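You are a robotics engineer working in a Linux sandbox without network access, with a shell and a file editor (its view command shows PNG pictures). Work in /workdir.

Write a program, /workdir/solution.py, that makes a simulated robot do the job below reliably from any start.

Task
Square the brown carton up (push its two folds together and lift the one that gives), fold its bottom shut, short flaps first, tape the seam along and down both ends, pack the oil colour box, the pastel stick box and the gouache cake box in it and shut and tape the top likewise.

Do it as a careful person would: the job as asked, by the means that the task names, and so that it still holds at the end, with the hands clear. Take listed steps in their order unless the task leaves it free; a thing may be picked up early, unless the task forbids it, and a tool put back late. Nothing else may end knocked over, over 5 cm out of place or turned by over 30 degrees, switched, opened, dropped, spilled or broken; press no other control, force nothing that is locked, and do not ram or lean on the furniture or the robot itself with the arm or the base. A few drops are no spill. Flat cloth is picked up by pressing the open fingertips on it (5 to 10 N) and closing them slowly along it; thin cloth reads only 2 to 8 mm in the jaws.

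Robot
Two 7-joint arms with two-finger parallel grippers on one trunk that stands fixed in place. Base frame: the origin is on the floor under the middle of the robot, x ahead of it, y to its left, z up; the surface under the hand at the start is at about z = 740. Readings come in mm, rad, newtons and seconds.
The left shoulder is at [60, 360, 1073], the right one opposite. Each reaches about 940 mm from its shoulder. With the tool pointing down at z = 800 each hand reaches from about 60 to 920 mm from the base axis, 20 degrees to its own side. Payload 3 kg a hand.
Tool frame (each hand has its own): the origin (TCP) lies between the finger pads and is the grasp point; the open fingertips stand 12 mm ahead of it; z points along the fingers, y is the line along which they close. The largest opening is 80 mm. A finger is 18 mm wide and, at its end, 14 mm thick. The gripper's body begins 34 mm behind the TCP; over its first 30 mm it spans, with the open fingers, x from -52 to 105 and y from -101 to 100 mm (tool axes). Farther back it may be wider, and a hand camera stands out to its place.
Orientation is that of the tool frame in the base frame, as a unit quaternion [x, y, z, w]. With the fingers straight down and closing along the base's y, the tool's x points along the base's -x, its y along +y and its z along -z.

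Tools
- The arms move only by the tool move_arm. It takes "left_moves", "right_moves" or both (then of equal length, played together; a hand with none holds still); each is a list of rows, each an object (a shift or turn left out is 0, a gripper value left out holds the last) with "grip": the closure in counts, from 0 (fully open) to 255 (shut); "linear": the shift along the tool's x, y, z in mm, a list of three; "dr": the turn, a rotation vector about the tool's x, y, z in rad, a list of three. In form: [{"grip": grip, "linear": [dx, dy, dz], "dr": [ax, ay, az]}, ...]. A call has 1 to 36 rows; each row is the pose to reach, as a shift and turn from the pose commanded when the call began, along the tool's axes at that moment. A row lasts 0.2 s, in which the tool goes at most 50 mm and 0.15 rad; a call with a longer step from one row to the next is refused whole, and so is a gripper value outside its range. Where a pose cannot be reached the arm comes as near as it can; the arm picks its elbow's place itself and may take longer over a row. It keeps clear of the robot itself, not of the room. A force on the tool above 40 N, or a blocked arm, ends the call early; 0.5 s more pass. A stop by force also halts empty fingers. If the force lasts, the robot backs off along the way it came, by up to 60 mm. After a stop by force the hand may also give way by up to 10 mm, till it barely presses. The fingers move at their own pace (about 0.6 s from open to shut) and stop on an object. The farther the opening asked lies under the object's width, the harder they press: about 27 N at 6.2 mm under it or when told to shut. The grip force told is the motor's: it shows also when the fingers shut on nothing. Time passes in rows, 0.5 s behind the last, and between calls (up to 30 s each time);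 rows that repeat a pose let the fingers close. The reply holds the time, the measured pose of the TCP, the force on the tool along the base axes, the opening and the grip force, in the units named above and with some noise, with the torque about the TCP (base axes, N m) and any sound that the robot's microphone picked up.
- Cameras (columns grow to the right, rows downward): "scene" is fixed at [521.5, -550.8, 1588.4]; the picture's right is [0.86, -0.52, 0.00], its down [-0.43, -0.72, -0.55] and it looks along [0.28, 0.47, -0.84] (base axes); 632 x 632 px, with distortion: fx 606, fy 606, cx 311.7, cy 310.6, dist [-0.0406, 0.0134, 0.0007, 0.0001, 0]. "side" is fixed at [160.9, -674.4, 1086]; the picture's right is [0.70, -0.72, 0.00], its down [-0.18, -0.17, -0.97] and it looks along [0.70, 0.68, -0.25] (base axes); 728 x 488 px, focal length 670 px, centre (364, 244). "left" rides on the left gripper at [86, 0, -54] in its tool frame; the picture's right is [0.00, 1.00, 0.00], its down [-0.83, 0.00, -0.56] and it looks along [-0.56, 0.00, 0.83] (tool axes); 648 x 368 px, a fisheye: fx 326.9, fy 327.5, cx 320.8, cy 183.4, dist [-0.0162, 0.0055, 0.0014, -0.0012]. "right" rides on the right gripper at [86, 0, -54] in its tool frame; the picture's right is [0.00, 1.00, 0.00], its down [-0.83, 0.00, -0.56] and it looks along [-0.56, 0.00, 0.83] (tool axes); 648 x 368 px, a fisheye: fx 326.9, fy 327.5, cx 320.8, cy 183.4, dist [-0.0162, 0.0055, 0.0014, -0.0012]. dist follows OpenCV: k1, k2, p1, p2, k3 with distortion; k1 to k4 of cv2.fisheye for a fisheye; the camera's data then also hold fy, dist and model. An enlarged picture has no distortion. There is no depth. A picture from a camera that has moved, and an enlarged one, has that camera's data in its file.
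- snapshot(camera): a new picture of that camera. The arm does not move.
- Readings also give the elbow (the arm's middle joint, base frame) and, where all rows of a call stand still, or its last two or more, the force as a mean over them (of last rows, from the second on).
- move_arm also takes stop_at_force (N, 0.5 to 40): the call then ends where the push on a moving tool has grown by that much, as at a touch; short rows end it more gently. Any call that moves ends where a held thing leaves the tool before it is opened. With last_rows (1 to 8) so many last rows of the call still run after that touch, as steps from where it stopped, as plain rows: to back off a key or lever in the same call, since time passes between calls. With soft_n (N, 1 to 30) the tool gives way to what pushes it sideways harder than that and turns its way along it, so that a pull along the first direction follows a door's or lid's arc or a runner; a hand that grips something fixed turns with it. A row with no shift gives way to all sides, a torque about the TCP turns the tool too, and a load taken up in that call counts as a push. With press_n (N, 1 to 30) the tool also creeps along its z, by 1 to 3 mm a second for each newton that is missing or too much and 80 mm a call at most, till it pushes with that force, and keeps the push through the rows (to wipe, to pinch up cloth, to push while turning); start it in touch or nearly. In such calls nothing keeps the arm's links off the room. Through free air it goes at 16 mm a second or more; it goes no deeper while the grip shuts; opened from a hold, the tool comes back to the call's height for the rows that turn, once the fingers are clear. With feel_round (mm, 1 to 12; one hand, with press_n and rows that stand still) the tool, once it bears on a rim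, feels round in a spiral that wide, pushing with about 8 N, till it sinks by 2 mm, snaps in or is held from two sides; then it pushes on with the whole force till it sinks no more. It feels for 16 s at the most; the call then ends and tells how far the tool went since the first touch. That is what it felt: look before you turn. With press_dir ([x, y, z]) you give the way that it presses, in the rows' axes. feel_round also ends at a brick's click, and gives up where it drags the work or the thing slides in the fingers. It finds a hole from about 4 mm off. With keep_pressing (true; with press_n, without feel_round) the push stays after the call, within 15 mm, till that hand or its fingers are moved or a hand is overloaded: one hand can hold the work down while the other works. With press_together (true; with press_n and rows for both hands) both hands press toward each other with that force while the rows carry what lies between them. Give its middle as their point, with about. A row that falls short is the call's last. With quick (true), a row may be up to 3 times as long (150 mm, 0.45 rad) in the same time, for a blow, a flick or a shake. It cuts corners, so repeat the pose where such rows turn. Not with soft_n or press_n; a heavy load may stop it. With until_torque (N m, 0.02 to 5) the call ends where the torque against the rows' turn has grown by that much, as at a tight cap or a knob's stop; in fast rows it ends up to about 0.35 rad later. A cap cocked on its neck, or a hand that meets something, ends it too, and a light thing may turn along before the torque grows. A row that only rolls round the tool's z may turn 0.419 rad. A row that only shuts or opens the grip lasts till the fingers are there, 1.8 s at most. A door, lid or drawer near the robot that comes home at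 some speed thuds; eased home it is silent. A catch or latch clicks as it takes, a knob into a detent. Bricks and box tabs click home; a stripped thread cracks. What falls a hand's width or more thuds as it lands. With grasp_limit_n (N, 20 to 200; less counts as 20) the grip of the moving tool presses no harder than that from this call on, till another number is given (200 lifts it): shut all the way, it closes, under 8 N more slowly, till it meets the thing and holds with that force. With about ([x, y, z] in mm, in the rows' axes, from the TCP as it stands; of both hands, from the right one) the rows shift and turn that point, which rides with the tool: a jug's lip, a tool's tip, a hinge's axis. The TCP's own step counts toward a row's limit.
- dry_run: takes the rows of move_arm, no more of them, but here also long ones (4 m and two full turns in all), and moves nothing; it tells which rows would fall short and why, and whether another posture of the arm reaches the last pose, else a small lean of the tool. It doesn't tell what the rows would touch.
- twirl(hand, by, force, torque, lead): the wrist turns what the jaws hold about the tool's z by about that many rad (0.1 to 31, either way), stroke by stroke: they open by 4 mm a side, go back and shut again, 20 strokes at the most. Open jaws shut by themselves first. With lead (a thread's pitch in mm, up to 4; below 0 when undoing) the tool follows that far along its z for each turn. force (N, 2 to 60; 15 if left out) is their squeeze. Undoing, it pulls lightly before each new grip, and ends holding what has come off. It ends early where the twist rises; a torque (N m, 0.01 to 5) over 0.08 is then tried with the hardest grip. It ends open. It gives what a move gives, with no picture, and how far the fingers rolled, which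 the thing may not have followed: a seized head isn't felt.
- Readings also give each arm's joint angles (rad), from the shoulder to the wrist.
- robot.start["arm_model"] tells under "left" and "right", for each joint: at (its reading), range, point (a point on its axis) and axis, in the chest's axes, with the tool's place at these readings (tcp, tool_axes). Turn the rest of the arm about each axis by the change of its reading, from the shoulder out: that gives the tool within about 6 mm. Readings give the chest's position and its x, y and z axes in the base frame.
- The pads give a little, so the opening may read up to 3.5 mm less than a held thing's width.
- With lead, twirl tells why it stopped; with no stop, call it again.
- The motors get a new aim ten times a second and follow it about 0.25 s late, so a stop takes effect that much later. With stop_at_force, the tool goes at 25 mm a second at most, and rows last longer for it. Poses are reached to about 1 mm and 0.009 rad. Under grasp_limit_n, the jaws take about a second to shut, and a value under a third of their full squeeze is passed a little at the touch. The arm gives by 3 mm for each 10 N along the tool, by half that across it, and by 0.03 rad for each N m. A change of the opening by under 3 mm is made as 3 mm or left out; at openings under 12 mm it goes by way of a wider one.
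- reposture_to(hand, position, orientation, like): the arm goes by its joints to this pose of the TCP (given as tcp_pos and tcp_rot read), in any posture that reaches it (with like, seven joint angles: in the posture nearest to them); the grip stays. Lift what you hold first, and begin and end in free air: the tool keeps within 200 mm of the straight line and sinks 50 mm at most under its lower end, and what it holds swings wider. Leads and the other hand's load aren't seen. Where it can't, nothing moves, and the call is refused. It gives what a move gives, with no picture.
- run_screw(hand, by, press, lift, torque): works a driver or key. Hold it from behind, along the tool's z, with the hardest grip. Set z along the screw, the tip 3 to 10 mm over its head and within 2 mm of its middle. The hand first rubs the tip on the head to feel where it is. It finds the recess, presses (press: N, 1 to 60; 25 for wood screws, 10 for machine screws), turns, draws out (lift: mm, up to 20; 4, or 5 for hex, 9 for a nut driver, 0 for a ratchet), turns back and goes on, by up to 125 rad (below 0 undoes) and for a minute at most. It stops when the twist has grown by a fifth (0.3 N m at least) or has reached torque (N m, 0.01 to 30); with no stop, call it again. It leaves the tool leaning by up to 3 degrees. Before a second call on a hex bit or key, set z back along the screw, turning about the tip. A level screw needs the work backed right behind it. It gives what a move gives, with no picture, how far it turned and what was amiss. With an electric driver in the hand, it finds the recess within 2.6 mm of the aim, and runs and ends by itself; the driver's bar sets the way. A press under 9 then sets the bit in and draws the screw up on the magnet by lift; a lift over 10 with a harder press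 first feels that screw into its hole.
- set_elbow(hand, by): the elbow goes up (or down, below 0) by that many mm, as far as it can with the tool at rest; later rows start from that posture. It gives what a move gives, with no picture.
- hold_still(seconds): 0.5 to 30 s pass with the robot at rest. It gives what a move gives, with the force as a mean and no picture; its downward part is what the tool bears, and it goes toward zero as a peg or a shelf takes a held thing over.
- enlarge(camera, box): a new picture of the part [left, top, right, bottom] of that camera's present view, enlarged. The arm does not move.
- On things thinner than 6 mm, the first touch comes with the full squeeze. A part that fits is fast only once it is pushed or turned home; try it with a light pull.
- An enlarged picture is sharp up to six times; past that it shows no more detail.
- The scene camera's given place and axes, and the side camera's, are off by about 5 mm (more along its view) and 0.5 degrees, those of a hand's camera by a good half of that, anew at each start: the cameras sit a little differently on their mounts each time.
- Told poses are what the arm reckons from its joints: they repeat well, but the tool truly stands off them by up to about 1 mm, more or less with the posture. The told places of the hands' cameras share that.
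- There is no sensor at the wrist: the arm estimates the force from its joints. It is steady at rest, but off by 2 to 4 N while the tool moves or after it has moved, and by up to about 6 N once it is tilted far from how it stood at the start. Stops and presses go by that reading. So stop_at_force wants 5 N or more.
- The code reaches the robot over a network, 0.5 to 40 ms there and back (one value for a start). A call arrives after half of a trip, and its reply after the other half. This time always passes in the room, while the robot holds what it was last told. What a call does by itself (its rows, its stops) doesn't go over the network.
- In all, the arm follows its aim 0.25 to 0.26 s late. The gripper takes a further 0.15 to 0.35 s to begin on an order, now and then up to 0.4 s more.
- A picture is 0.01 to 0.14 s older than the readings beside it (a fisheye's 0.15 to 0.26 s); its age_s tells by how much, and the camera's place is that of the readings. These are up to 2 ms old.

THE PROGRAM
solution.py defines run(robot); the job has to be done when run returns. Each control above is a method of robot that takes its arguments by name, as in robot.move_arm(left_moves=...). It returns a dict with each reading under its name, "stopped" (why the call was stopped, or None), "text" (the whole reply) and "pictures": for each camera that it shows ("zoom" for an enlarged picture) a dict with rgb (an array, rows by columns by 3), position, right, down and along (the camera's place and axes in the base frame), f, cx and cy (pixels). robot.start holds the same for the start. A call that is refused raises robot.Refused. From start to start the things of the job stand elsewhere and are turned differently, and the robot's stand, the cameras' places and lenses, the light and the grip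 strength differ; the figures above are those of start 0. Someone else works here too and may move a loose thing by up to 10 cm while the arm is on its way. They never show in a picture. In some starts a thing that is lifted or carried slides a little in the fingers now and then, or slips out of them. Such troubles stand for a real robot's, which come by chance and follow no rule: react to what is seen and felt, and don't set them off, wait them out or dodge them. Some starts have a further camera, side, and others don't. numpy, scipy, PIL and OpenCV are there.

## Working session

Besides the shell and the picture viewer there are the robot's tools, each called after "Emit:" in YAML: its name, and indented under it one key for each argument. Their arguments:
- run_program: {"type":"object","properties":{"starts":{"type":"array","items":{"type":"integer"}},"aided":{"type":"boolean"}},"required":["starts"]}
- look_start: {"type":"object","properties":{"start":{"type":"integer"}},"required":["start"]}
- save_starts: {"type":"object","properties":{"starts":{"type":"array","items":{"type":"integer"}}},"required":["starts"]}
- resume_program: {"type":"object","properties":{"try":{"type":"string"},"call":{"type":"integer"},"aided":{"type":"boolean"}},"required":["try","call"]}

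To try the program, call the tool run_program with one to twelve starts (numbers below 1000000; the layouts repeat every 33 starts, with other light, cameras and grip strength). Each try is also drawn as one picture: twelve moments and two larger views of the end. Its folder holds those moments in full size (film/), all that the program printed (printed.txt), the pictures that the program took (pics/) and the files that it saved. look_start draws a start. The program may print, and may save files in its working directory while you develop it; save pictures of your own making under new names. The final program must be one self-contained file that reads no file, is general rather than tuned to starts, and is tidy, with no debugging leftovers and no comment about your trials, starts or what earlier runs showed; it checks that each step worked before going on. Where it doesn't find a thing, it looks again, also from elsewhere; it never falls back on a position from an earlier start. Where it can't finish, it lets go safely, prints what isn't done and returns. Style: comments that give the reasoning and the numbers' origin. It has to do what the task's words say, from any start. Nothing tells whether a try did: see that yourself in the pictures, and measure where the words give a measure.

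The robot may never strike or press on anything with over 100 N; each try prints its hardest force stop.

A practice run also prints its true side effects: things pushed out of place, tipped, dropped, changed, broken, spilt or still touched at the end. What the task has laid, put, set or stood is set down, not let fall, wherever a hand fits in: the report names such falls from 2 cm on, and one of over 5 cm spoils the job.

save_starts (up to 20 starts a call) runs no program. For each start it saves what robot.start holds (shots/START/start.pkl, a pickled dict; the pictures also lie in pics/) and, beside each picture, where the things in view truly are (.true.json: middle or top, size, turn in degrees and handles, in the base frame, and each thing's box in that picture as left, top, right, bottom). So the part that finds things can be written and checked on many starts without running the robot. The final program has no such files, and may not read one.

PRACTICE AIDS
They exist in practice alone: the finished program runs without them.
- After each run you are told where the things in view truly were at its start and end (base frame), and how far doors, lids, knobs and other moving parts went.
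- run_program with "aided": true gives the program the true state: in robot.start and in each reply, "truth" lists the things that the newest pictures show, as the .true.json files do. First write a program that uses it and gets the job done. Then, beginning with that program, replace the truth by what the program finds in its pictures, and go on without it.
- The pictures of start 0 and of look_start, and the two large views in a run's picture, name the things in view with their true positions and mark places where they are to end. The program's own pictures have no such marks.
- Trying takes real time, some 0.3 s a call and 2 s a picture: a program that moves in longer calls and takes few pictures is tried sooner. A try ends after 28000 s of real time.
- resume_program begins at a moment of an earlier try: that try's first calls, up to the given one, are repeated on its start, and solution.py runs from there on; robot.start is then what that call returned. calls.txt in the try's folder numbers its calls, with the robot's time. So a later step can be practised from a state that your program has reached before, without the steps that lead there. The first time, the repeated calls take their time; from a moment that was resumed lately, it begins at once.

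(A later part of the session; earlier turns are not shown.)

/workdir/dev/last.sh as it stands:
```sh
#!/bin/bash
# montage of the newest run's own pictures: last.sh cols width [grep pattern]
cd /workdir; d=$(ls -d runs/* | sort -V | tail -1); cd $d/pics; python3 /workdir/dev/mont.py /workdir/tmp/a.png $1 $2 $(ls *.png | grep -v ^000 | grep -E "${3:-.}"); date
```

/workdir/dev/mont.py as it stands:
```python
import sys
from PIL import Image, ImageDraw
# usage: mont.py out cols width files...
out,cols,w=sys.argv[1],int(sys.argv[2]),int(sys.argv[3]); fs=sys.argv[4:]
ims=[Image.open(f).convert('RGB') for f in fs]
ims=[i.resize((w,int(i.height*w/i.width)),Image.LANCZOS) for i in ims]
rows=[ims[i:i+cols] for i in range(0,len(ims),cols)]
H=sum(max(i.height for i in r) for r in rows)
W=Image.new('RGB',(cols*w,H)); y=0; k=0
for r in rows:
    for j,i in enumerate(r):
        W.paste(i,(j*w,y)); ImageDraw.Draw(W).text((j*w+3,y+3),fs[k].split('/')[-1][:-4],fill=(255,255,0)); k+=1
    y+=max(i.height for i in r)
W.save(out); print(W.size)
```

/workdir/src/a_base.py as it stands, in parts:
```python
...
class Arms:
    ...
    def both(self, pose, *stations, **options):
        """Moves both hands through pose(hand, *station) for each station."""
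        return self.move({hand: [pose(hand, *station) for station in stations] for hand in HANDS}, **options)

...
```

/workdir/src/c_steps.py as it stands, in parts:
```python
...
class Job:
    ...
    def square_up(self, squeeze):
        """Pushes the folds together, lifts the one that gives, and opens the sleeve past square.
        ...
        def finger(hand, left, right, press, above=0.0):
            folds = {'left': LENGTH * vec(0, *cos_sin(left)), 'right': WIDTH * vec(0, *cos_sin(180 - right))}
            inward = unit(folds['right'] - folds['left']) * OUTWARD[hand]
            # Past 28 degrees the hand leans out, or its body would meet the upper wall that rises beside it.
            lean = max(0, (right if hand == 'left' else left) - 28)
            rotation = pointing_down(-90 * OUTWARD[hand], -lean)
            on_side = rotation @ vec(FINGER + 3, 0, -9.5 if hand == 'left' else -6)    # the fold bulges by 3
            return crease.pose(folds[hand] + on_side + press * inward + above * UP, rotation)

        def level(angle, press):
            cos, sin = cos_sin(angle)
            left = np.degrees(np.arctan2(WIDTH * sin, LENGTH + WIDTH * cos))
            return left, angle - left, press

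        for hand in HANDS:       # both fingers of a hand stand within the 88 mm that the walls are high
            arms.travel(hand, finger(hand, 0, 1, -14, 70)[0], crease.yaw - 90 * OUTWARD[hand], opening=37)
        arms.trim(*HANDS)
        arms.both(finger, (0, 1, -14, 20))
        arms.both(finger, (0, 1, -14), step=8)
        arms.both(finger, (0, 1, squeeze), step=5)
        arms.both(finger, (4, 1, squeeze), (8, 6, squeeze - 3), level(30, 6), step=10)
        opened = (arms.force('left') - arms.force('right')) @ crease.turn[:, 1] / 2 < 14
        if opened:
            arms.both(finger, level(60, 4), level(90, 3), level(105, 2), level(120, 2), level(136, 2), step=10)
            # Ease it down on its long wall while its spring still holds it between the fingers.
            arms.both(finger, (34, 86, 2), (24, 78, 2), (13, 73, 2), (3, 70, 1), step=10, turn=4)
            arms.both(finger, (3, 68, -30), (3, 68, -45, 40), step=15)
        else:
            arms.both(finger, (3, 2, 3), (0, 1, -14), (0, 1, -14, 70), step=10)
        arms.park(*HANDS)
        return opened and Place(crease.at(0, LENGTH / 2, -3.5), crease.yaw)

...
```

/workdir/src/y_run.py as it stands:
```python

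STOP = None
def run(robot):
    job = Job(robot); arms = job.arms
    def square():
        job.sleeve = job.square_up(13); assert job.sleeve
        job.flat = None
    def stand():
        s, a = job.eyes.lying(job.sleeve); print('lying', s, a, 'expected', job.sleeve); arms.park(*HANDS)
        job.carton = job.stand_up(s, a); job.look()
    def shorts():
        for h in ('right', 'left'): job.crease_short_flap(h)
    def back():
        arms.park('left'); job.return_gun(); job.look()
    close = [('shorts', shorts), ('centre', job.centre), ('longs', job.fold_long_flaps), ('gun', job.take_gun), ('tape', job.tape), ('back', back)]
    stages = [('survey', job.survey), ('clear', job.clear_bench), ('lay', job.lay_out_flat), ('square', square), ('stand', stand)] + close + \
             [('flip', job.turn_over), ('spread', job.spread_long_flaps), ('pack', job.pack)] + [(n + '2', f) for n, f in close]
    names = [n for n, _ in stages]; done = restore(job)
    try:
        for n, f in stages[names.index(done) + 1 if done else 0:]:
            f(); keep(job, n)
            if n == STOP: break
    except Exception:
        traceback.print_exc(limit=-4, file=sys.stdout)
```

Emit:
resume_program:
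  try: "044_start23"
  call: 80
  aided: true

```text
start 23: the program ran to its end; ended at 140 s after 26 calls; force stops 0; side effects: cp carton is still touched; cp carton right is still touched; cp carton back is still touched; cp carton left is still touched; picture: runs/045_start23/film.png
truly, at the start (base frame, mm): brown carton middle [675.0, -85.0, 742.0], turned -90.0 degrees; oil colour box middle [626.0, 223.0, 755.0], turned 42.0 degrees; brown carton inside top [633.0, -85.0, 818.0], turned -90.0 degrees; pastel stick box middle [867.0, 157.0, 753.0], turned 64.0 degrees; gouache cake box middle [730.0, 188.0, 751.0], turned -84.0 degrees; brown carton back bottom flap middle [589.0, -235.0, 751.0], turned to 0.0 degrees (shut 90.0, open 0.0); brown carton front bottom flap middle [589.0, -85.0, 742.0], turned to 0.0 degrees (shut 90.0, open 0.0); brown carton back wall middle [675.0, -235.0, 751.0], turned to 178.0 degrees (shut 90.0, open 0.0); brown carton right bottom flap middle [593.0, -270.0, 744.0], turned to -0.0 degrees (shut 90.0, open 0.0); brown carton left bottom flap middle [593.0, -50.0, 748.0], turned to 0.0 degrees (shut 90.0, open 0.0); brown carton right wall middle [675.0, -270.0, 744.0], turned to 2.0 degrees (shut 90.0, open 0.0); brown carton left wall middle [675.0, -50.0, 748.0], turned to 2.0 degrees (shut 90.0, open 0.0); brown carton back top flap middle [761.0, -235.0, 751.0], turned to 0.0 degrees (shut 90.0, open 0.0); brown carton front top flap middle [761.0, -85.0, 742.0], turned to 0.0 degrees (shut 90.0, open 0.0); brown carton right top flap middle [757.0, -270.0, 744.0], turned to -0.0 degrees (shut 90.0, open 0.0); brown carton left top flap middle [757.0, -50.0, 748.0], turned to 0.0 degrees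 (shut 90.0, open 0.0)
truly, at the end (base frame, mm): brown carton middle [660.0, 51.0, 748.0], turned -88.0 degrees; oil colour box middle [584.0, 254.0, 755.0], turned 0.0 degrees; brown carton inside top [618.0, 46.0, 824.0], turned -88.0 degrees; pastel stick box middle [582.0, 359.0, 753.0], turned 0.0 degrees; gouache cake box middle [726.0, 255.0, 751.0], turned 0.0 degrees; brown carton left wall middle [659.0, 86.0, 761.0], turned to 5.7 degrees (shut 90.0, open 0.0); brown carton right wall middle [666.0, -134.0, 745.0], turned to 5.7 degrees (shut 90.0, open 0.0); brown carton left top flap middle [741.0, 89.0, 761.0], turned to 0.0 degrees (shut 90.0, open 0.0); brown carton right top flap middle [749.0, -131.0, 745.0], turned to -0.0 degrees (shut 90.0, open 0.0); brown carton back wall middle [665.0, -99.0, 758.0], turned to 174.3 degrees (shut 90.0, open 0.0); brown carton left bottom flap middle [576.0, 84.0, 761.0], turned to 0.0 degrees (shut 90.0, open 0.0); brown carton right bottom flap middle [584.0, -136.0, 745.0], turned to -0.0 degrees (shut 90.0, open 0.0); brown carton back top flap middle [751.0, -96.0, 758.0], turned to 0.0 degrees (shut 90.0, open 0.0); brown carton front top flap middle [746.0, 54.0, 748.0], turned to 0.1 degrees (shut 90.0, open 0.0); brown carton back bottom flap middle [579.0, -101.0, 758.0], turned to 0.0 degrees (shut 90.0, open 0.0); brown carton front bottom flap middle [574.0, 48.0, 748.0], turned to 0.0 degrees (shut 90.0, open 0.0)
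truly, parts that move: brown carton back bottom flap turns from 90 (shut) to 0 (open) degrees: 0 at the start, 0 to 0 on the way, 0 at the end; brown carton front bottom flap turns from 90 (shut) to 0 (open) degrees: 0 at the start, 0 to 0 on the way, 0 at the end; brown carton back wall turns from 90 (shut) to 0 (open) degrees: 178 at the start, 174.3 to 178 on the way, 174.3 at the end; brown carton right bottom flap turns from 90 (shut) to 0 (open) degrees: -0 at the start, -0 to -0 on the way, -0 at the end; brown carton left bottom flap turns from 90 (shut) to 0 (open) degrees: 0 at the start, 0 to 0 on the way, 0 at the end; brown carton right wall turns from 90 (shut) to 0 (open) degrees: 2 at the start, 2 to 5.7 on the way, 5.7 at the end; brown carton left wall turns from 90 (shut) to 0 (open) degrees: 2 at the start, 2 to 5.7 on the way, 5.7 at the end; brown carton back top flap turns from 90 (shut) to 0 (open) degrees: 0 at the start, 0 to 0 on the way, 0 at the end
restored lay mismatch 0.5
before F [-0.2 -0.7  1.2] [-0.3  2.4  2.1] z [657.2 187.6 752.6] [ 670.9 -235.3  752.3] 2.0 [661.0, 51.0, 742.0] 0
s10 F [-1.4 12.8  2.6] [ -0.1 -10.3   2.8] z [658.2 169.5 752.1] [ 670.7 -217.8  751.9] 2.0 [662.0, 51.0, 742.0] 0
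  5 0 F [-1.3 12.9  0. ] [ -0.2 -10.9   2.3] z [658.1 169.3 756. ] [ 670.6 -218.   751.7] 2.0 [661.0, 51.0, 744.0] 1
  9 1 F [-0.7 12.2  0.2] [ -0.6 -11.2   1.5] z [657.9 169.5 760.9] [ 671.2 -217.7  751.8] 2.0 [661.0, 51.0, 747.0] 1
  14 3 F [-0.2 12.6  0.2] [  0.1 -10.9   1.8] z [658.  169.7 765.1] [ 670.3 -217.4  754.3] 2.0 [661.0, 51.0, 751.0] 2
  20 4 F [-0.3 12.7  0.8] [  0.2 -11.3   1.7] z [658.2 169.6 771.2] [ 670.3 -217.6  754.1] 2.0 [661.0, 51.0, 755.0] 3
  26 4 F [-0.8 11.8  0.6] [  0.2 -11.2   2. ] z [658.4 168.8 777.4] [ 671.  -218.1  754.7] 2.0 [662.0, 50.0, 760.0] 3
before F [1.9 0.4 0.9] [-1.3  0.5  3. ] z [656.2 187.2 752. ] [ 671.  -235.2  752.3] 2.0 [660.0, 51.0, 742.0] 0
s13 F [ 0.6 17.4  1.7] [ -1.  -17.8   4.3] z [659.1 169.6 752.1] [ 670.8 -217.9  751.8] 2.0 [660.0, 51.0, 742.0] 0
  5 0 F [ 0.9 18.4 -1.8] [ -0.8 -17.9   3.5] z [658.1 169.4 755.1] [ 670.9 -217.8  751.6] 2.0 [660.0, 51.0, 744.0] 0
  9 1 F [ 0.8 18.1 -1. ] [ -0.1 -17.9   2.2] z [658.5 169.5 759.6] [ 670.9 -217.9  751.6] 2.0 [660.0, 51.0, 747.0] 1
  14 3 F [ 1.9 17.  -0.4] [  0.1 -17.8   0.9] z [658.3 169.8 765.1] [ 670.5 -217.4  754.1] 2.0 [660.0, 51.0, 751.0] 2
  20 4 F [ 0.9 17.6  0.1] [  0.3 -17.8   0.5] z [658.7 169.5 770.6] [ 670.5 -217.6  754.8] 2.0 [660.0, 51.0, 755.0] 2
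  26 4 F [ 0.4 16.8  1.1] [  0.1 -18.    0.3] z [658.3 169.1 777.3] [ 670.4 -217.7  754.6] 2.0 [660.0, 51.0, 760.0] 3
before F [ 0.5 -0.4  1.3] [-1.5  1.9  2.8] z [656.5 187.5 752.6] [ 670.8 -235.5  752.2] 2.0 [659.0, 51.0, 742.0] 0
s16 F [ 1.3 24.2  4.9] [  0.  -21.9   1.9] z [659.6 169.4 752.2] [ 670.8 -217.5  752.2] 2.0 [660.0, 51.0, 742.0] 0
  5 0 F [ 2.1 22.7  1.1] [ -2.9 -23.1   4.4] z [658.8 169.3 755.7] [ 670.9 -217.6  751.8] 2.5 [660.0, 51.0, 743.0] 1
  9 1 F [ 2.5 23.2  1.3] [  0.4 -22.1   0.6] z [658.9 169.2 759.4] [ 671.  -217.3  751.8] 3.6 [660.0, 51.0, 745.0] 2
  14 3 F [ 1.9 24.2  1.6] [  0.1 -21.9   0.5] z [658.7 169.9 764.5] [ 670.9 -216.8  753.7] 5.7 [660.0, 51.0, 748.0] 3
```

```bash
cd /workdir; cat runs/045*/printed.txt
```

```text
restored lay mismatch 0.5
before F [-0.2 -0.7  1.2] [-0.3  2.4  2.1] z [657.2 187.6 752.6] [ 670.9 -235.3  752.3] 2.0 [661.0, 51.0, 742.0] 0
s10 F [-1.4 12.8  2.6] [ -0.1 -10.3   2.8] z [658.2 169.5 752.1] [ 670.7 -217.8  751.9] 2.0 [662.0, 51.0, 742.0] 0
  5 0 F [-1.3 12.9  0. ] [ -0.2 -10.9   2.3] z [658.1 169.3 756. ] [ 670.6 -218.   751.7] 2.0 [661.0, 51.0, 744.0] 1
  9 1 F [-0.7 12.2  0.2] [ -0.6 -11.2   1.5] z [657.9 169.5 760.9] [ 671.2 -217.7  751.8] 2.0 [661.0, 51.0, 747.0] 1
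  14 3 F [-0.2 12.6  0.2] [  0.1 -10.9   1.8] z [658.  169.7 765.1] [ 670.3 -217.4  754.3] 2.0 [661.0, 51.0, 751.0] 2
  20 4 F [-0.3 12.7  0.8] [  0.2 -11.3   1.7] z [658.2 169.6 771.2] [ 670.3 -217.6  754.1] 2.0 [661.0, 51.0, 755.0] 3
  26 4 F [-0.8 11.8  0.6] [  0.2 -11.2   2. ] z [658.4 168.8 777.4] [ 671.  -218.1  754.7] 2.0 [662.0, 50.0, 760.0] 3
before F [1.9 0.4 0.9] [-1.3  0.5  3. ] z [656.2 187.2 752. ] [ 671.  -235.2  752.3] 2.0 [660.0, 51.0, 742.0] 0
s13 F [ 0.6 17.4  1.7] [ -1.  -17.8   4.3] z [659.1 169.6 752.1] [ 670.8 -217.9  751.8] 2.0 [660.0, 51.0, 742.0] 0
  5 0 F [ 0.9 18.4 -1.8] [ -0.8 -17.9   3.5] z [658.1 169.4 755.1] [ 670.9 -217.8  751.6] 2.0 [660.0, 51.0, 744.0] 0
  9 1 F [ 0.8 18.1 -1. ] [ -0.1 -17.9   2.2] z [658.5 169.5 759.6] [ 670.9 -217.9  751.6] 2.0 [660.0, 51.0, 747.0] 1
  14 3 F [ 1.9 17.  -0.4] [  0.1 -17.8   0.9] z [658.3 169.8 765.1] [ 670.5 -217.4  754.1] 2.0 [660.0, 51.0, 751.0] 2
  20 4 F [ 0.9 17.6  0.1] [  0.3 -17.8   0.5] z [658.7 169.5 770.6] [ 670.5 -217.6  754.8] 2.0 [660.0, 51.0, 755.0] 2
  26 4 F [ 0.4 16.8  1.1] [  0.1 -18.    0.3] z [658.3 169.1 777.3] [ 670.4 -217.7  754.6] 2.0 [660.0, 51.0, 760.0] 3
before F [ 0.5 -0.4  1.3] [-1.5  1.9  2.8] z [656.5 187.5 752.6] [ 670.8 -235.5  752.2] 2.0 [659.0, 51.0, 742.0] 0
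s16 F [ 1.3 24.2  4.9] [  0.  -21.9   1.9] z [659.6 169.4 752.2] [ 670.8 -217.5  752.2] 2.0 [660.0, 51.0, 742.0] 0
  5 0 F [ 2.1 22.7  1.1] [ -2.9 -23.1   4.4] z [658.8 169.3 755.7] [ 670.9 -217.6  751.8] 2.5 [660.0, 51.0, 743.0] 1
  9 1 F [ 2.5 23.2  1.3] [  0.4 -22.1   0.6] z [658.9 169.2 759.4] [ 671.  -217.3  751.8] 3.6 [660.0, 51.0, 745.0] 2
  14 3 F [ 1.9 24.2  1.6] [  0.1 -21.9   0.5] z [658.7 169.9 764.5] [ 670.9 -216.8  753.7] 5.7 [660.0, 51.0, 748.0] 3
```

```bash
cd /workdir && python3 - <<'E'
p='src/c_steps.py'; s=open(p).read()
s=s.replace('''        arms.both(finger, (4, 1, squeeze), (8, 6, squeeze - 3), level(30, 6), step=10)
''','''        arms.both(finger, (2.5, 1, squeeze), (5, 2, squeeze), step=4)
        arms.both(finger, (8, 6, 14), level(40, 6), step=10)
''')
open(p,'w').write(s)
p='src/y_run.py'; s=open(p).read()
s=s.replace('square_up(13)','square_up(19)')
open(p,'w').write(s)
E
dev/m centre
```

```text
(no output)
```

Emit:
resume_program:
  try: "044_start23"
  call: 80
  aided: true

```text
start 23: the program ran to its end; ended at 130 s after 9 calls; force stops 1, the hardest at 50 N; side effects: cp oils is still touched; picture: runs/046_start23/film.png
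truly, at the start (base frame, mm): brown carton middle [675.0, -85.0, 742.0], turned -90.0 degrees; oil colour box middle [626.0, 223.0, 755.0], turned 42.0 degrees; brown carton inside top [633.0, -85.0, 818.0], turned -90.0 degrees; pastel stick box middle [867.0, 157.0, 753.0], turned 64.0 degrees; gouache cake box middle [730.0, 188.0, 751.0], turned -84.0 degrees; brown carton back bottom flap middle [589.0, -235.0, 751.0], turned to 0.0 degrees (shut 90.0, open 0.0); brown carton front bottom flap middle [589.0, -85.0, 742.0], turned to 0.0 degrees (shut 90.0, open 0.0); brown carton back wall middle [675.0, -235.0, 751.0], turned to 178.0 degrees (shut 90.0, open 0.0); brown carton right bottom flap middle [593.0, -270.0, 744.0], turned to -0.0 degrees (shut 90.0, open 0.0); brown carton left bottom flap middle [593.0, -50.0, 748.0], turned to 0.0 degrees (shut 90.0, open 0.0); brown carton right wall middle [675.0, -270.0, 744.0], turned to 2.0 degrees (shut 90.0, open 0.0); brown carton left wall middle [675.0, -50.0, 748.0], turned to 2.0 degrees (shut 90.0, open 0.0); brown carton back top flap middle [761.0, -235.0, 751.0], turned to 0.0 degrees (shut 90.0, open 0.0); brown carton front top flap middle [761.0, -85.0, 742.0], turned to 0.0 degrees (shut 90.0, open 0.0); brown carton right top flap middle [757.0, -270.0, 744.0], turned to -0.0 degrees (shut 90.0, open 0.0); brown carton left top flap middle [757.0, -50.0, 748.0], turned to 0.0 degrees (shut 90.0, open 0.0)
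truly, at the end (base frame, mm): brown carton middle [661.0, 48.0, 742.0], turned -88.0 degrees; oil colour box middle [587.0, 264.0, 755.0], turned 1.0 degrees; brown carton inside top [619.0, 47.0, 819.0], turned -88.0 degrees; pastel stick box middle [582.0, 359.0, 753.0], turned 0.0 degrees; gouache cake box middle [726.0, 255.0, 751.0], turned 0.0 degrees; brown carton left wall middle [658.0, 141.0, 817.0], turned to 75.4 degrees (shut 90.0, open 0.0); brown carton right wall middle [666.0, -82.0, 816.0], turned to 75.4 degrees (shut 90.0, open 0.0); brown carton left top flap middle [740.0, 144.0, 817.0], turned to -0.0 degrees (shut 90.0, open 0.0); brown carton left bottom flap middle [575.0, 138.0, 817.0], turned to 0.0 degrees (shut 90.0, open 0.0); brown carton right top flap middle [748.0, -79.0, 816.0], turned to 0.0 degrees (shut 90.0, open 0.0); brown carton right bottom flap middle [583.0, -85.0, 816.0], turned to -0.0 degrees (shut 90.0, open 0.0); brown carton back wall middle [662.0, 11.0, 891.0], turned to 104.6 degrees (shut 90.0, open 0.0); brown carton back top flap middle [749.0, 14.0, 891.0], turned to 0.1 degrees (shut 90.0, open 0.0); brown carton back bottom flap middle [576.0, 7.0, 891.0], turned to 0.1 degrees (shut 90.0, open 0.0); brown carton front top flap middle [747.0, 51.0, 742.0], turned to -0.0 degrees (shut 90.0, open 0.0); brown carton front bottom flap middle [575.0, 45.0, 742.0], turned to -0.0 degrees (shut 90.0, open 0.0)
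truly, parts that move: brown carton back bottom flap turns from 90 (shut) to 0 (open) degrees: 0 at the start, 0 to 0.1 on the way, 0.1 at the end; brown carton front bottom flap turns from 90 (shut) to 0 (open) degrees: 0 at the start, 0 to 0 on the way, -0 at the end; brown carton back wall turns from 90 (shut) to 0 (open) degrees: 178 at the start, 45 to 178 on the way, 104.6 at the end; brown carton right bottom flap turns from 90 (shut) to 0 (open) degrees: -0 at the start, -0 to -0 on the way, -0 at the end; brown carton left bottom flap turns from 90 (shut) to 0 (open) degrees: 0 at the start, 0 to 0 on the way, 0 at the end; brown carton right wall turns from 90 (shut) to 0 (open) degrees: 2 at the start, 2 to 135 on the way, 75.4 at the end; brown carton left wall turns from 90 (shut) to 0 (open) degrees: 2 at the start, 2 to 135 on the way, 75.4 at the end; brown carton back top flap turns from 90 (shut) to 0 (open) degrees: 0 at the start, 0 to 0.1 on the way, 0.1 at the end
restored lay mismatch 0.3
Traceback (most recent call last):
  File "solution.py", line 984, in square
    job.sleeve = job.square_up(19); assert job.sleeve
                 ~~~~~~~~~~~~~^^^^
  File "solution.py", line 596, in square_up
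    arms.both(finger, (34, 86, 2), (24, 78, 2), (13, 73, 2), (3, 70, 1), step=10, turn=4)
    ~~~~~~~~~^^^^^^^^^^^^^^^^^^^^^^^^^^^^^^^^^^^^^^^^^^^^^^^^^^^^^^^^^^^^^^^^^^^^^^^^^^^^
  File "solution.py", line 212, in both
    return self.move({hand: [pose(hand, *station) for station in stations] for hand in HANDS}, **options)
           ~~~~~~~~~^^^^^^^^^^^^^^^^^^^^^^^^^^^^^^^^^^^^^^^^^^^^^^^^^^^^^^^^^^^^^^^^^^^^^^^^^^^^^^^^^^^^^
  File "solution.py", line 204, in move
    raise Trouble(stopped) if stopped else OutOfReach('a pose was out of reach')
<run_path>.Trouble: stopped in row 17 (left hand): the force on the tool passed its limit at 50 N (the readings are from after the stop); the commanded pose is now the measured one
```

```bash
cd /workdir; dev/lg 046 . 100 230
```

```text
111.4 square_up:585 L[655.9 186.7 822.9]F[0.5 -0.4 -0.4]o37m65 C[661 51 742] y-88.0 t0 phi2 b -0 0 0 0 t -0 -0 0 0
114.3 square_up:585 R[672.4 -234.6 822.1]F[0.5 1.9 0.9]o37m66 C[661 51 742] y-88.0 t0 phi2 b -0 0 0 0 t -0 -0 0 0
115.5 square_up:587 L[657. 186.6 773.3]F[-0.8 -1. 3.]o37m59 R[670.4 -234.4 771.9]F[0.1 3. 1.3]o37m61 C[661 51 742] y-88.0 t0 phi2 b -0 0 0 0 t -0 -0 0 0
116.5 square_up:588 L[656.5 187. 753.1]F[0.1 0. 1.6]o37m56 R[670.6 -235. 752.8]F[-0.7 2.1 3.7]o37m59 C[661 51 742] y-88.0 t0 phi2 b -0 0 0 0 t -0 -0 0 0
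118.5 square_up:589 L[658.8 169.5 753.3]F[-3.7 29.7 5.9]o37m56 R[671.3 -217.7 752.7]F[-1. -27.2 5.]o37m58 C[663 51 742] y-88.0 t0 phi2 b -0 0 0 0 t -0 -0 0 0
120.2 square_up:590 L[658.7 168.5 769.6]F[-1.8 28.8 1.5]o37m58 R[670.9 -217.8 754.8]F[0.3 -27.5 2.5]o37m59 C[663 50 750] y-88.0 t4 phi7 b -0 0 0 0 t 0 -0 0 0
122.1 square_up:591 L[657.7 161.7 813.4]F[-0.6 6.2 1.]o37m62 R[670.1 -205.3 810.7]F[1.7 -5.9 1.8]o37m65 C[662 47 772] y-88.0 t16 phi41 b -0 0 0 0 t 0 -0 0 0
126.6 square_up:594 L[661.5 119.5 886.9]F[-1.1 17.4 1.]o37m31 R[665.8 -67.1 896.8]F[0.2 -12.1 2.5]o37m69 C[664 23 815] y-88.0 t42 phi135 b -0 0 0 0 t 0 -0 0 0
130.4 square_up:596 L[662. 172.1 786.1]F[2.4 2.5 1.2]o37m47 R[666.7 -115.3 890.8]F[-0.5 2.7 -0.5]o37m71 C[661 48 742] y-88.0 t0 phi75 b -0 0 0 -0 t 0 -0 0 -0 stopped in row 17 (left hand): the force on the tool passed its limit at
```

```bash
cd /workdir && python3 - <<'E'
p='src/c_steps.py'; s=open(p).read()
s=s.replace('''            # Past 28 degrees the hand leans out, or its body would meet the upper wall that rises beside it.
            lean = max(0, (right if hand == 'left' else left) - 28)''','''            # Past 40 degrees the hand leans out, or its body would meet the upper wall that rises beside it.
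            lean = max(0, (right if hand == 'left' else left) - 40)''')
s=s.replace('''level(120, 2), level(136, 2), step=10)''','''level(120, 2), level(131, 2), step=10)''')
s=s.replace('''            arms.both(finger, (34, 86, 2), (24, 78, 2), (13, 73, 2), (3, 70, 1), step=10, turn=4)
            arms.both(finger, (3, 68, -30), (3, 68, -45, 40), step=15)''','''            arms.both(finger, (36, 80, 2), (28, 72, 2), (19, 67, 2), (10, 64, 2), step=10, turn=4)
            arms.both(finger, (9, 64, -12), (9, 64, -35, 10), (9, 64, -45, 50), step=10)''')
open(p,'w').write(s)
E
dev/m centre
```

```text
(no output)
```

Emit:
resume_program:
  try: "044_start23"
  call: 80
  aided: true

```text
start 23: the program ran to its end; ended at 235 s after 75 calls; force stops 0; side effects: none; picture: runs/047_start23/film.png
truly, at the start (base frame, mm): brown carton middle [675.0, -85.0, 742.0], turned -90.0 degrees; oil colour box middle [626.0, 223.0, 755.0], turned 42.0 degrees; brown carton inside top [633.0, -85.0, 818.0], turned -90.0 degrees; pastel stick box middle [867.0, 157.0, 753.0], turned 64.0 degrees; gouache cake box middle [730.0, 188.0, 751.0], turned -84.0 degrees; brown carton back bottom flap middle [589.0, -235.0, 751.0], turned to 0.0 degrees (shut 90.0, open 0.0); brown carton front bottom flap middle [589.0, -85.0, 742.0], turned to 0.0 degrees (shut 90.0, open 0.0); brown carton back wall middle [675.0, -235.0, 751.0], turned to 178.0 degrees (shut 90.0, open 0.0); brown carton right bottom flap middle [593.0, -270.0, 744.0], turned to -0.0 degrees (shut 90.0, open 0.0); brown carton left bottom flap middle [593.0, -50.0, 748.0], turned to 0.0 degrees (shut 90.0, open 0.0); brown carton right wall middle [675.0, -270.0, 744.0], turned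 to 2.0 degrees (shut 90.0, open 0.0); brown carton left wall middle [675.0, -50.0, 748.0], turned to 2.0 degrees (shut 90.0, open 0.0); brown carton back top flap middle [761.0, -235.0, 751.0], turned to 0.0 degrees (shut 90.0, open 0.0); brown carton front top flap middle [761.0, -85.0, 742.0], turned to 0.0 degrees (shut 90.0, open 0.0); brown carton right top flap middle [757.0, -270.0, 744.0], turned to -0.0 degrees (shut 90.0, open 0.0); brown carton left top flap middle [757.0, -50.0, 748.0], turned to 0.0 degrees (shut 90.0, open 0.0)
truly, at the end (base frame, mm): brown carton middle [670.0, 0.0, 864.0], turned 174.0 degrees; oil colour box middle [584.0, 254.0, 755.0], turned 0.0 degrees; brown carton inside top [662.0, -77.0, 906.0], turned 174.0 degrees; pastel stick box middle [582.0, 359.0, 753.0], turned 0.0 degrees; gouache cake box middle [726.0, 255.0, 751.0], turned 0.0 degrees; brown carton back bottom flap middle [648.0, -152.0, 950.0], turned to 1.2 degrees (shut 90.0, open 0.0); brown carton front bottom flap middle [670.0, -1.0, 950.0], turned to 1.2 degrees (shut 90.0, open 0.0); brown carton right bottom flap middle [578.0, -69.0, 931.0], turned to 54.2 degrees (shut 90.0, open 0.0); brown carton left bottom flap middle [740.0, -84.0, 932.0], turned to 52.1 degrees (shut 90.0, open 0.0); brown carton back wall middle [648.0, -152.0, 864.0], turned to 92.4 degrees (shut 90.0, open 0.0); brown carton right wall middle [548.0, -65.0, 864.0], turned to 87.6 degrees (shut 90.0, open 0.0); brown carton left wall middle [770.0, -88.0, 864.0], turned to 87.6 degrees (shut 90.0, open 0.0); brown carton back top flap middle [648.0, -151.0, 778.0], turned to 2.0 degrees (shut 90.0, open 0.0); brown carton front top flap middle [670.0, -1.0, 778.0], turned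 to 1.2 degrees (shut 90.0, open 0.0); brown carton right top flap middle [548.0, -64.0, 782.0], turned to -0.1 degrees (shut 90.0, open 0.0)
truly, parts that move: brown carton back bottom flap turns from 90 (shut) to 0 (open) degrees: 0 at the start, -1.9 to 4.4 on the way, 1.2 at the end; brown carton front bottom flap turns from 90 (shut) to 0 (open) degrees: 0 at the start, -1.7 to 4.3 on the way, 1.2 at the end; brown carton back wall turns from 90 (shut) to 0 (open) degrees: 178 at the start, 46.8 to 178 on the way, 92.4 at the end; brown carton right bottom flap turns from 90 (shut) to 0 (open) degrees: -0 at the start, -0 to 109 on the way, 54.2 at the end; brown carton left bottom flap turns from 90 (shut) to 0 (open) degrees: 0 at the start, 0 to 106.2 on the way, 52.1 at the end; brown carton right wall turns from 90 (shut) to 0 (open) degrees: 2 at the start, 2 to 133.2 on the way, 87.6 at the end; brown carton left wall turns from 90 (shut) to 0 (open) degrees: 2 at the start, 2 to 133.2 on the way, 87.6 at the end; brown carton back top flap turns from 90 (shut) to 0 (open) degrees: 0 at the start, 0 to 2.3 on the way, 2 at the end
restored lay mismatch 0.3
== square at t=141.6
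lying Place(origin=array([663.,  49., 740.]), yaw=2.0) 69.9 expected Place(origin=array([661.,  51., 740.]), yaw=2.0)
  t=177 standing [642.5 -77.5 912. ] yaw 2.8 skew -16.8 [-0.   0.  -0.1 -0. ]
== stand at t=176.6
  t=191 standing [652.5 -48.5 912. ] yaw -14.7 skew -3.0 [-0.  43.1 -1.5 -1.5]
  t=201 standing [682.5 -58.5 912. ] yaw -13.7 skew -3.3 [-0.  52.3 -1.4 -1.5]
  t=215 standing [682.  -56.5 912. ] yaw -11.1 skew -3.2 [44.8 52.3 -1.5 -1.4]
  t=224 standing [657.  -46.5 912. ] yaw -6.9 skew -2.8 [54.3 52.2 -1.5 -1.3]
== shorts at t=224.2
  t=235 standing [659. -76. 912.] yaw -5.9 skew -2.3 [54.2 52.1  1.2  1.2]
== centre at t=234.9
```

```bash
cd /workdir; dev/lg 047 . 100 230
```

```text
111.4 square_up:585 L[655.9 186.7 822.9]F[0.5 -0.4 -0.4]o37m65 C[661 51 742] y-88.0 t0 phi2 b -0 0 0 0 t -0 -0 0 0
114.3 square_up:585 R[671.8 -234.6 821.9]F[0.2 2.4 0.7]o37m66 C[661 51 742] y-88.0 t0 phi2 b -0 0 0 0 t -0 -0 0 0
115.4 square_up:587 L[656.8 186.7 773.2]F[-1.1 -1.2 2.6]o37m59 R[671.3 -234.9 772.5]F[0. 3.2 1.2]o37m61 C[661 51 742] y-88.0 t0 phi2 b -0 0 0 0 t -0 -0 0 0
116.5 square_up:588 L[656.5 186.9 753.2]F[0. -0.2 1.5]o37m56 R[671.7 -234.7 753.]F[-0.2 2.1 3.5]o37m59 C[661 51 742] y-88.0 t0 phi2 b -0 0 0 0 t -0 -0 0 0
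118.4 square_up:589 L[659.2 169.5 753.4]F[-3.7 29.5 5.2]o37m55 R[672.4 -217.6 752.8]F[1. -27. 4.]o37m58 C[663 51 742] y-88.0 t0 phi2 b -0 0 0 0 t -0 -0 0 0
120.2 square_up:590 L[658.8 168.6 769.9]F[-1.8 28.5 1.3]o37m58 R[671.8 -217.6 754.7]F[1.1 -26.1 2.2]o37m59 C[663 51 750] y-88.0 t4 phi7 b -0 0 0 0 t 0 -0 0 0
122.1 square_up:591 L[658. 161.4 814.1]F[-1.3 4.9 0.8]o37m62 R[670.6 -205.4 810.7]F[1.7 -5.2 1.4]o37m65 C[662 47 772] y-88.0 t16 phi41 b -0 0 0 0 t 0 -0 0 0
126.6 square_up:594 L[659.8 114.8 891.9]F[-0.4 5.6 1.3]o37m49 R[664.6 -74.4 899.5]F[-0.3 -0.8 1.6]o37m69 C[663 19 816] y-88.0 t43 phi133 b -0 0 0 0 t 0 0 0 0
129.9 square_up:596 L[657.2 170.5 786.1]F[0.5 0.9 0.6]o37m55 R[667. -134.7 884.6]F[-1.9 2. 0.8]o37m71 C[663 49 742] y-88.0 t0 phi70 b -0 0 0 -0 t 0 0 0 -0
132.4 square_up:597 L[655.2 215.6 816.8]F[-0.1 0.3 1.]o37m60 R[668.8 -179.1 950.]F[0. 0.9 0.1]o37m69 C[663 49 742] y-88.0 t0 phi70 b -0 0 0 -0 t 0 0 0 -0
133.9 square_up:600 L[655.8 215.8 999.9]F[1.9 1.5 0.3]o37m62 C[663 49 742] y-88.0 t0 phi70 b -0 0 0 -0 t 0 0 0 -0
136.2 square_up:600 L[500.2 380.4 1100.6]F[0. -0.8 1.8]o80m42 C[663 49 742] y-88.0 t0 phi70 b -0 0 0 -0 t 0 nan 0 -0
138.4 square_up:600 L[500.2 379.8 1099.7]F[2.2 -0.6 1.4]o80m40 C[663 49 742] y-88.0 t0 phi70 b -0 0 0 -0 t 0 nan 0 -0
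139.3 square_up:600 R[668.6 -179.2 1000.1]F[-0.1 1.6 3.]o37m72 C[663 49 742] y-88.0 t0 phi70 b -0 0 0 -0 t 0 nan 0 -0
141.6 square_up:600 R[498.6 -381.2 1100.2]F[0.7 1.1 2.5]o80m40 C[663 49 742] y-88.0 t0 phi70 b -0 0 0 nan t nan 0 nan nan
144.1 hover:311 L[604.6 219.2 1119.1]F[1.1 -1.6 1.4]o80m66 R[613.6 -60.8 1119.5]F[-0.5 2.7 1.2]o80m81 C[663 49 742] y-88.0 t0 phi70 b -0 0 0 -0 t 0 0 0 -0
144.8 _run_module_as_main:203 L[604.6 219. 1119.1]F[0.9 -1.4 2.]o80m66 C[663 49 742] y-88.0 t0 phi70 b -0 0 0 -0 t 0 0 0 -0
146.5 _run_module_as_main:203 L[499.9 380. 1099.7]F[1.4 -1.5 1.]o80m41 C[663 49 742] y-88.0 t0 phi70 b -0 0 0 -0 t 0 0 0 -0
147.2 _run_module_as_main:203 R[613.3 -61.4 1120.1]F[-0.5 1.9 1.8]o80m81 C[663 49 742] y-88.0 t0 phi70 b -0 0 0 -0 t 0 0 0 -0
150.3 _run_module_as_main:203 R[499.1 -379.6 1099.8]F[-0.8 2.3 3.]o80m40 C[663 49 742] y-88.0 t0 phi70 b -0 0 0 nan t nan 0 nan nan
152.6 stand_up:610 R[556.7 -73.8 999.3]F[-0.8 0.4 2.3]o50m58 C[663 49 742] y-88.0 t0 phi70 b -0 0 0 -0 t 0 0 0 -0
155.6 stand_up:611 R[508. -7.3 885.7]F[1. 2.2 4.]o50m35 C[663 49 742] y-88.0 t0 phi70 b -0 0 0 -0 t 0 0 0 -0
157.6 stand_up:613 R[567. -5.7 885.7]F[0.9 2.6 4.]o50m30 C[663 49 742] y-88.0 t0 phi70 b -0 0 0 -0 t 0 0 0 -0
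161.4 stand_up:614 R[567. -5.8 885.6]F[0.7 2.7 4.]o3m30 C[662 49 742] y-88.0 t0 phi70 b -0 0 0 -0 t 0 0 0 0
162.5 stand_up:621 R[566.9 -6.5 965.5]F[0.8 2.4 2.]o3m32 C[659 44 819] y-88.0 t1 phi72 b -0 0 1 -0 t 0 0 0 0
169.2 stand_up:622 R[624.5 -152.9 995.5]F[0.9 2.3 1.3]o3m64 C[661 -5 894] y-177.0 t88 phi72 b -0 0 -2 -0 t 0 0 0 0
171.7 stand_up:624 R[623.9 -152.1 960.7]F[1. 1.8 4.]o3m62 C[661 -3 864] y-177.0 t90 phi72 b -0 0 -0 -0 t 0 0 -0 0 stopped in row 9 (right hand): the force on the tool changed by as much as was asked; the commanded pose now lies on
172.8 stand_up:626 R[623.9 -152.1 960.7]F[0.9 2. 4.]o35m62 C[661 -3 864] y-177.0 t90 phi72 b -0 0 -0 -0 t 0 0 -0 0
173.7 stand_up:627 R[624.5 -151.4 1040.8]F[0.7 1.4 0.2]o35m67 C[661 -3 864] y-177.0 t90 phi72 b -0 0 -0 -0 t 0 0 -0 0
176.6 hover:311 L[579.2 62.4 1166.3]F[0.6 -0.3 1.6]o80m80 R[593.1 -215.8 1166.9]F[0.7 2. 2.4]o80m69 C[661 -3 864] y-177.0 t90 phi72 b -0 0 -0 -0 t 0 0 -0 0
177.7 make_way:641 L[578.9 180. 1111.4]F[-0.1 -0.8 1.5]o80m62 C[661 -3 864] y-177.0 t90 phi72 b -0 0 -0 -0 t 0 0 -0 0
179.8 crease_short_flap:664 R[751.6 -105.1 1027.3]F[0.9 1.9 0.9]o40m62 C[661 -3 864] y-177.0 t90 phi72 b -0 0 -0 -0 t 0 0 -0 0
180.9 crease_short_flap:666 R[751.8 -105.8 1000.7]F[0.1 2.9 2.3]o20m62 C[661 -3 864] y-177.0 t90 phi72 b -0 0 -0 -0 t 0 0 -0 0
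186.4 crease_short_flap:667 R[677.7 -87.2 924.1]F[1.7 1.7 5.8]o2m69 C[676 25 864] y165.0 t90 phi87 b -0 88 -2 -2 t 0 0 1 1
188.5 crease_short_flap:668 R[700.4 -93.3 1055.]F[-0.1 1.1 1.4]o2m73 C[676 25 864] y165.0 t90 phi87 b -0 43 -2 -2 t 0 0 1 1
191.0 hover:311 L[616.7 69.1 1165.8]F[1.2 -0.6 0.6]o80m85 R[571.7 -206.6 1167.]F[0.2 2.1 0.5]o80m66 C[676 25 864] y165.0 t90 phi87 b -0 43 -2 -2 t 0 0 1 1
192.3 make_way:641 L[670.1 216.1 1110.9]F[-0.3 0.1 0.9]o80m80 C[676 25 864] y165.0 t90 phi87 b -0 43 -2 -2 t 0 0 1 1
195.2 crease_short_flap:676 R[720.4 -100.5 1017.7]F[0.9 0.8 1.9]o31m69 C[676 25 864] y165.0 t90 phi87 b -0 43 -2 -2 t 0 0 1 1
196.2 crease_short_flap:678 R[718.9 -99.6 963.2]F[-0.5 2.6 4.5]o12m66 C[689 19 864] y166.0 t90 phi86 b -0 56 -2 -2 t 0 -0 1 1
197.9 crease_short_flap:679 R[720. -100.5 906.9]F[0.9 2.7 6.]o1m62 C[705 16 864] y166.0 t90 phi87 b -0 106 -1 -2 t 0 -0 1 1
199.0 crease_short_flap:680 R[719. -101. 1037.9]F[1.6 1.9 0.6]o1m70 C[705 15 864] y166.0 t90 phi87 b -0 52 -1 -2 t 0 -0 1 1
200.9 hover:311 L[639.5 99.3 1166.1]F[0.5 -0.8 0.7]o80m83 R[567.6 -171.9 1167.]F[2.1 3. 2.1]o79m67 C[705 15 864] y166.0 t90 phi87 b -0 52 -1 -2 t 0 nan 1 1
202.2 make_way:641 R[571.9 -298.9 1111.8]F[-0.8 2.3 1.7]o79m55 C[705 15 864] y166.0 t90 phi87 b -0 52 -1 -2 t 0 nan 1 1
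203.9 crease_short_flap:664 L[577.9 1.1 1026.4]F[0.3 -0.6 0.5]o55m73 C[705 15 864] y166.0 t90 phi87 b -0 52 -1 -2 t 0 -0 1 1
204.8 crease_short_flap:666 L[577.9 1.6 1000.1]F[0.6 0.7 0.3]o36m71 C[705 15 864] y166.0 t90 phi87 b -0 52 -1 -2 t 0 -0 1 1
210.8 crease_short_flap:667 L[651.5 -20.9 923.4]F[0.3 0.1 4.4]o2m64 C[700 18 864] y169.0 t90 phi87 b 89 52 -2 -1 t -0 0 1 -0
212.9 crease_short_flap:668 L[629.2 -13.9 1054.9]F[0. 0.6 -0.3]o2m76 C[701 18 864] y169.0 t90 phi87 b 45 52 -2 -1 t -0 0 1 0
215.4 hover:311 L[672.8 90.6 1167.3]F[0.9 -0.5 0.2]o80m72 R[595.4 -179.3 1167.7]F[-0.5 1.2 1.7]o79m72 C[701 18 864] y169.0 t90 phi87 b 45 52 -2 -1 t -0 0 1 0
216.7 make_way:641 R[582.4 -302.5 1113.2]F[-1.4 2. 2.6]o79m57 C[701 18 864] y169.0 t90 phi87 b 45 52 -2 -1 t -0 nan 1 0
218.5 crease_short_flap:676 L[612. -8.5 1018.1]F[0.6 -0.4 1.7]o52m78 C[701 18 864] y169.0 t90 phi87 b 45 52 -2 -1 t -0 0 1 0
219.4 crease_short_flap:678 L[611.9 -9.6 963.1]F[-0.2 -1.7 2.]o32m74 C[686 26 864] y172.0 t90 phi86 b 57 52 -2 -1 t -0 0 1 0
221.2 crease_short_flap:679 L[611.3 -10.2 906.3]F[-1.3 -0.3 6.1]o1m69 C[671 27 864] y173.0 t90 phi87 b 109 52 -2 -1 t -0 0 1 0
222.3 crease_short_flap:680 L[612.4 -9.5 1037.5]F[0.6 -1.3 0.6]o1m78 C[670 29 864] y173.0 t90 phi87 b 54 52 -2 -1 t -0 0 1 1
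224.2 hover:311 L[659.9 90.8 1166.7]F[1.6 0.8 1.7]o80m76 R[605.3 -185. 1167.6]F[-0.9 2.5 3.7]o79m74 C[670 29 864] y173.0 t90 phi87 b 54 52 -2 -1 t -0 0 1 1
226.1 centre:696 L[671.6 69. 1047.]F[0.5 1.9 -0.5]o80m77 R[643.4 -164. 1048.4]F[2.1 1.5 2.4]o79m60 C[670 29 864] y173.0 t90 phi87 b 54 52 -2 -1 t -0 0 1 1
227.8 centre:699 L[670.4 69.2 976.8]F[-0.3 2.1 0.3]o80m74 R[641.8 -160.3 976.7]F[1.7 0.2 1.5]o79m58 C[670 29 864] y173.0 t90 phi87 b 54 52 -2 -1 t -0 0 1 1
229.5 centre:702 L[668.7 42.2 977.9]F[2.2 15.9 1.6]o80m73 R[647.1 -132.8 976.9]F[0. -13.9 3.9]o79m60 C[670 31 864] y173.0 t90 phi90 b 54 52 4 4 t -0 0 1 1
230.8 centre:703 L[636.7 14.2 977.8]F[2.4 16.7 1.2]o80m70 R[618. -161.1 977.7]F[-0.4 -14.3 3.6]o79m53 C[664 0 864] y174.0 t90 phi90 b 54 52 4 4 t -0 0 2 1
232.1 centre:704 L[636.3 32. 976.4]F[1.1 1.5 0.7]o80m68 R[613.4 -180.7 976.8]F[0.6 1.6 3.3]o79m52 C[670 0 864] y174.0 t90 phi88 b 54 52 1 1 t -0 0 2 1
233.0 centre:705 L[639. 57.1 1047.2]F[0.5 1.3 -1.7]o80m70 R[610.8 -205.7 1046.4]F[0.7 1.3 1.9]o79m53 C[670 0 864] y174.0 t90 phi88 b 54 52 1 1 t -0 0 2 1
234.9 hover:311 L[590.2 70.9 1167.4]F[0.8 0. 0.8]o80m81 R[560.8 -207.9 1166.4]F[-0.3 2.7 -0.4]o79m63 C[670 0 864] y174.0 t90 phi88 b 54 52 1 1 t -0 nan 2 1
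```

```bash
cd /workdir && ls runs/047*/film runs/047*/pics | head -60; dev/last.sh 2 648 "left|right"
```

```text
runs/047_start23/film:
00_109s.png
01_115s.png
02_122s.png
03_138s.png
04_147s.png
05_156s.png
06_169s.png
07_180s.png
08_191s.png
09_213s.png
10_224s.png
11_235s.png

runs/047_start23/pics:
099_right.json
099_right.png
120_left.json
120_left.png
121_right.json
121_right.png
139_left.json
139_left.png
140_right.json
140_right.png
149_left.json
149_left.png
150_right.json
150_right.png
157_left.json
157_left.png
158_right.json
158_right.png
167_left.json
167_left.png
168_right.json
168_right.png
176_left.json
176_left.png
177_right.json
177_right.png
185_left.json
185_left.png
186_right.json
186_right.png
(1296, 2944)
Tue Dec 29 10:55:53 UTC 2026
```

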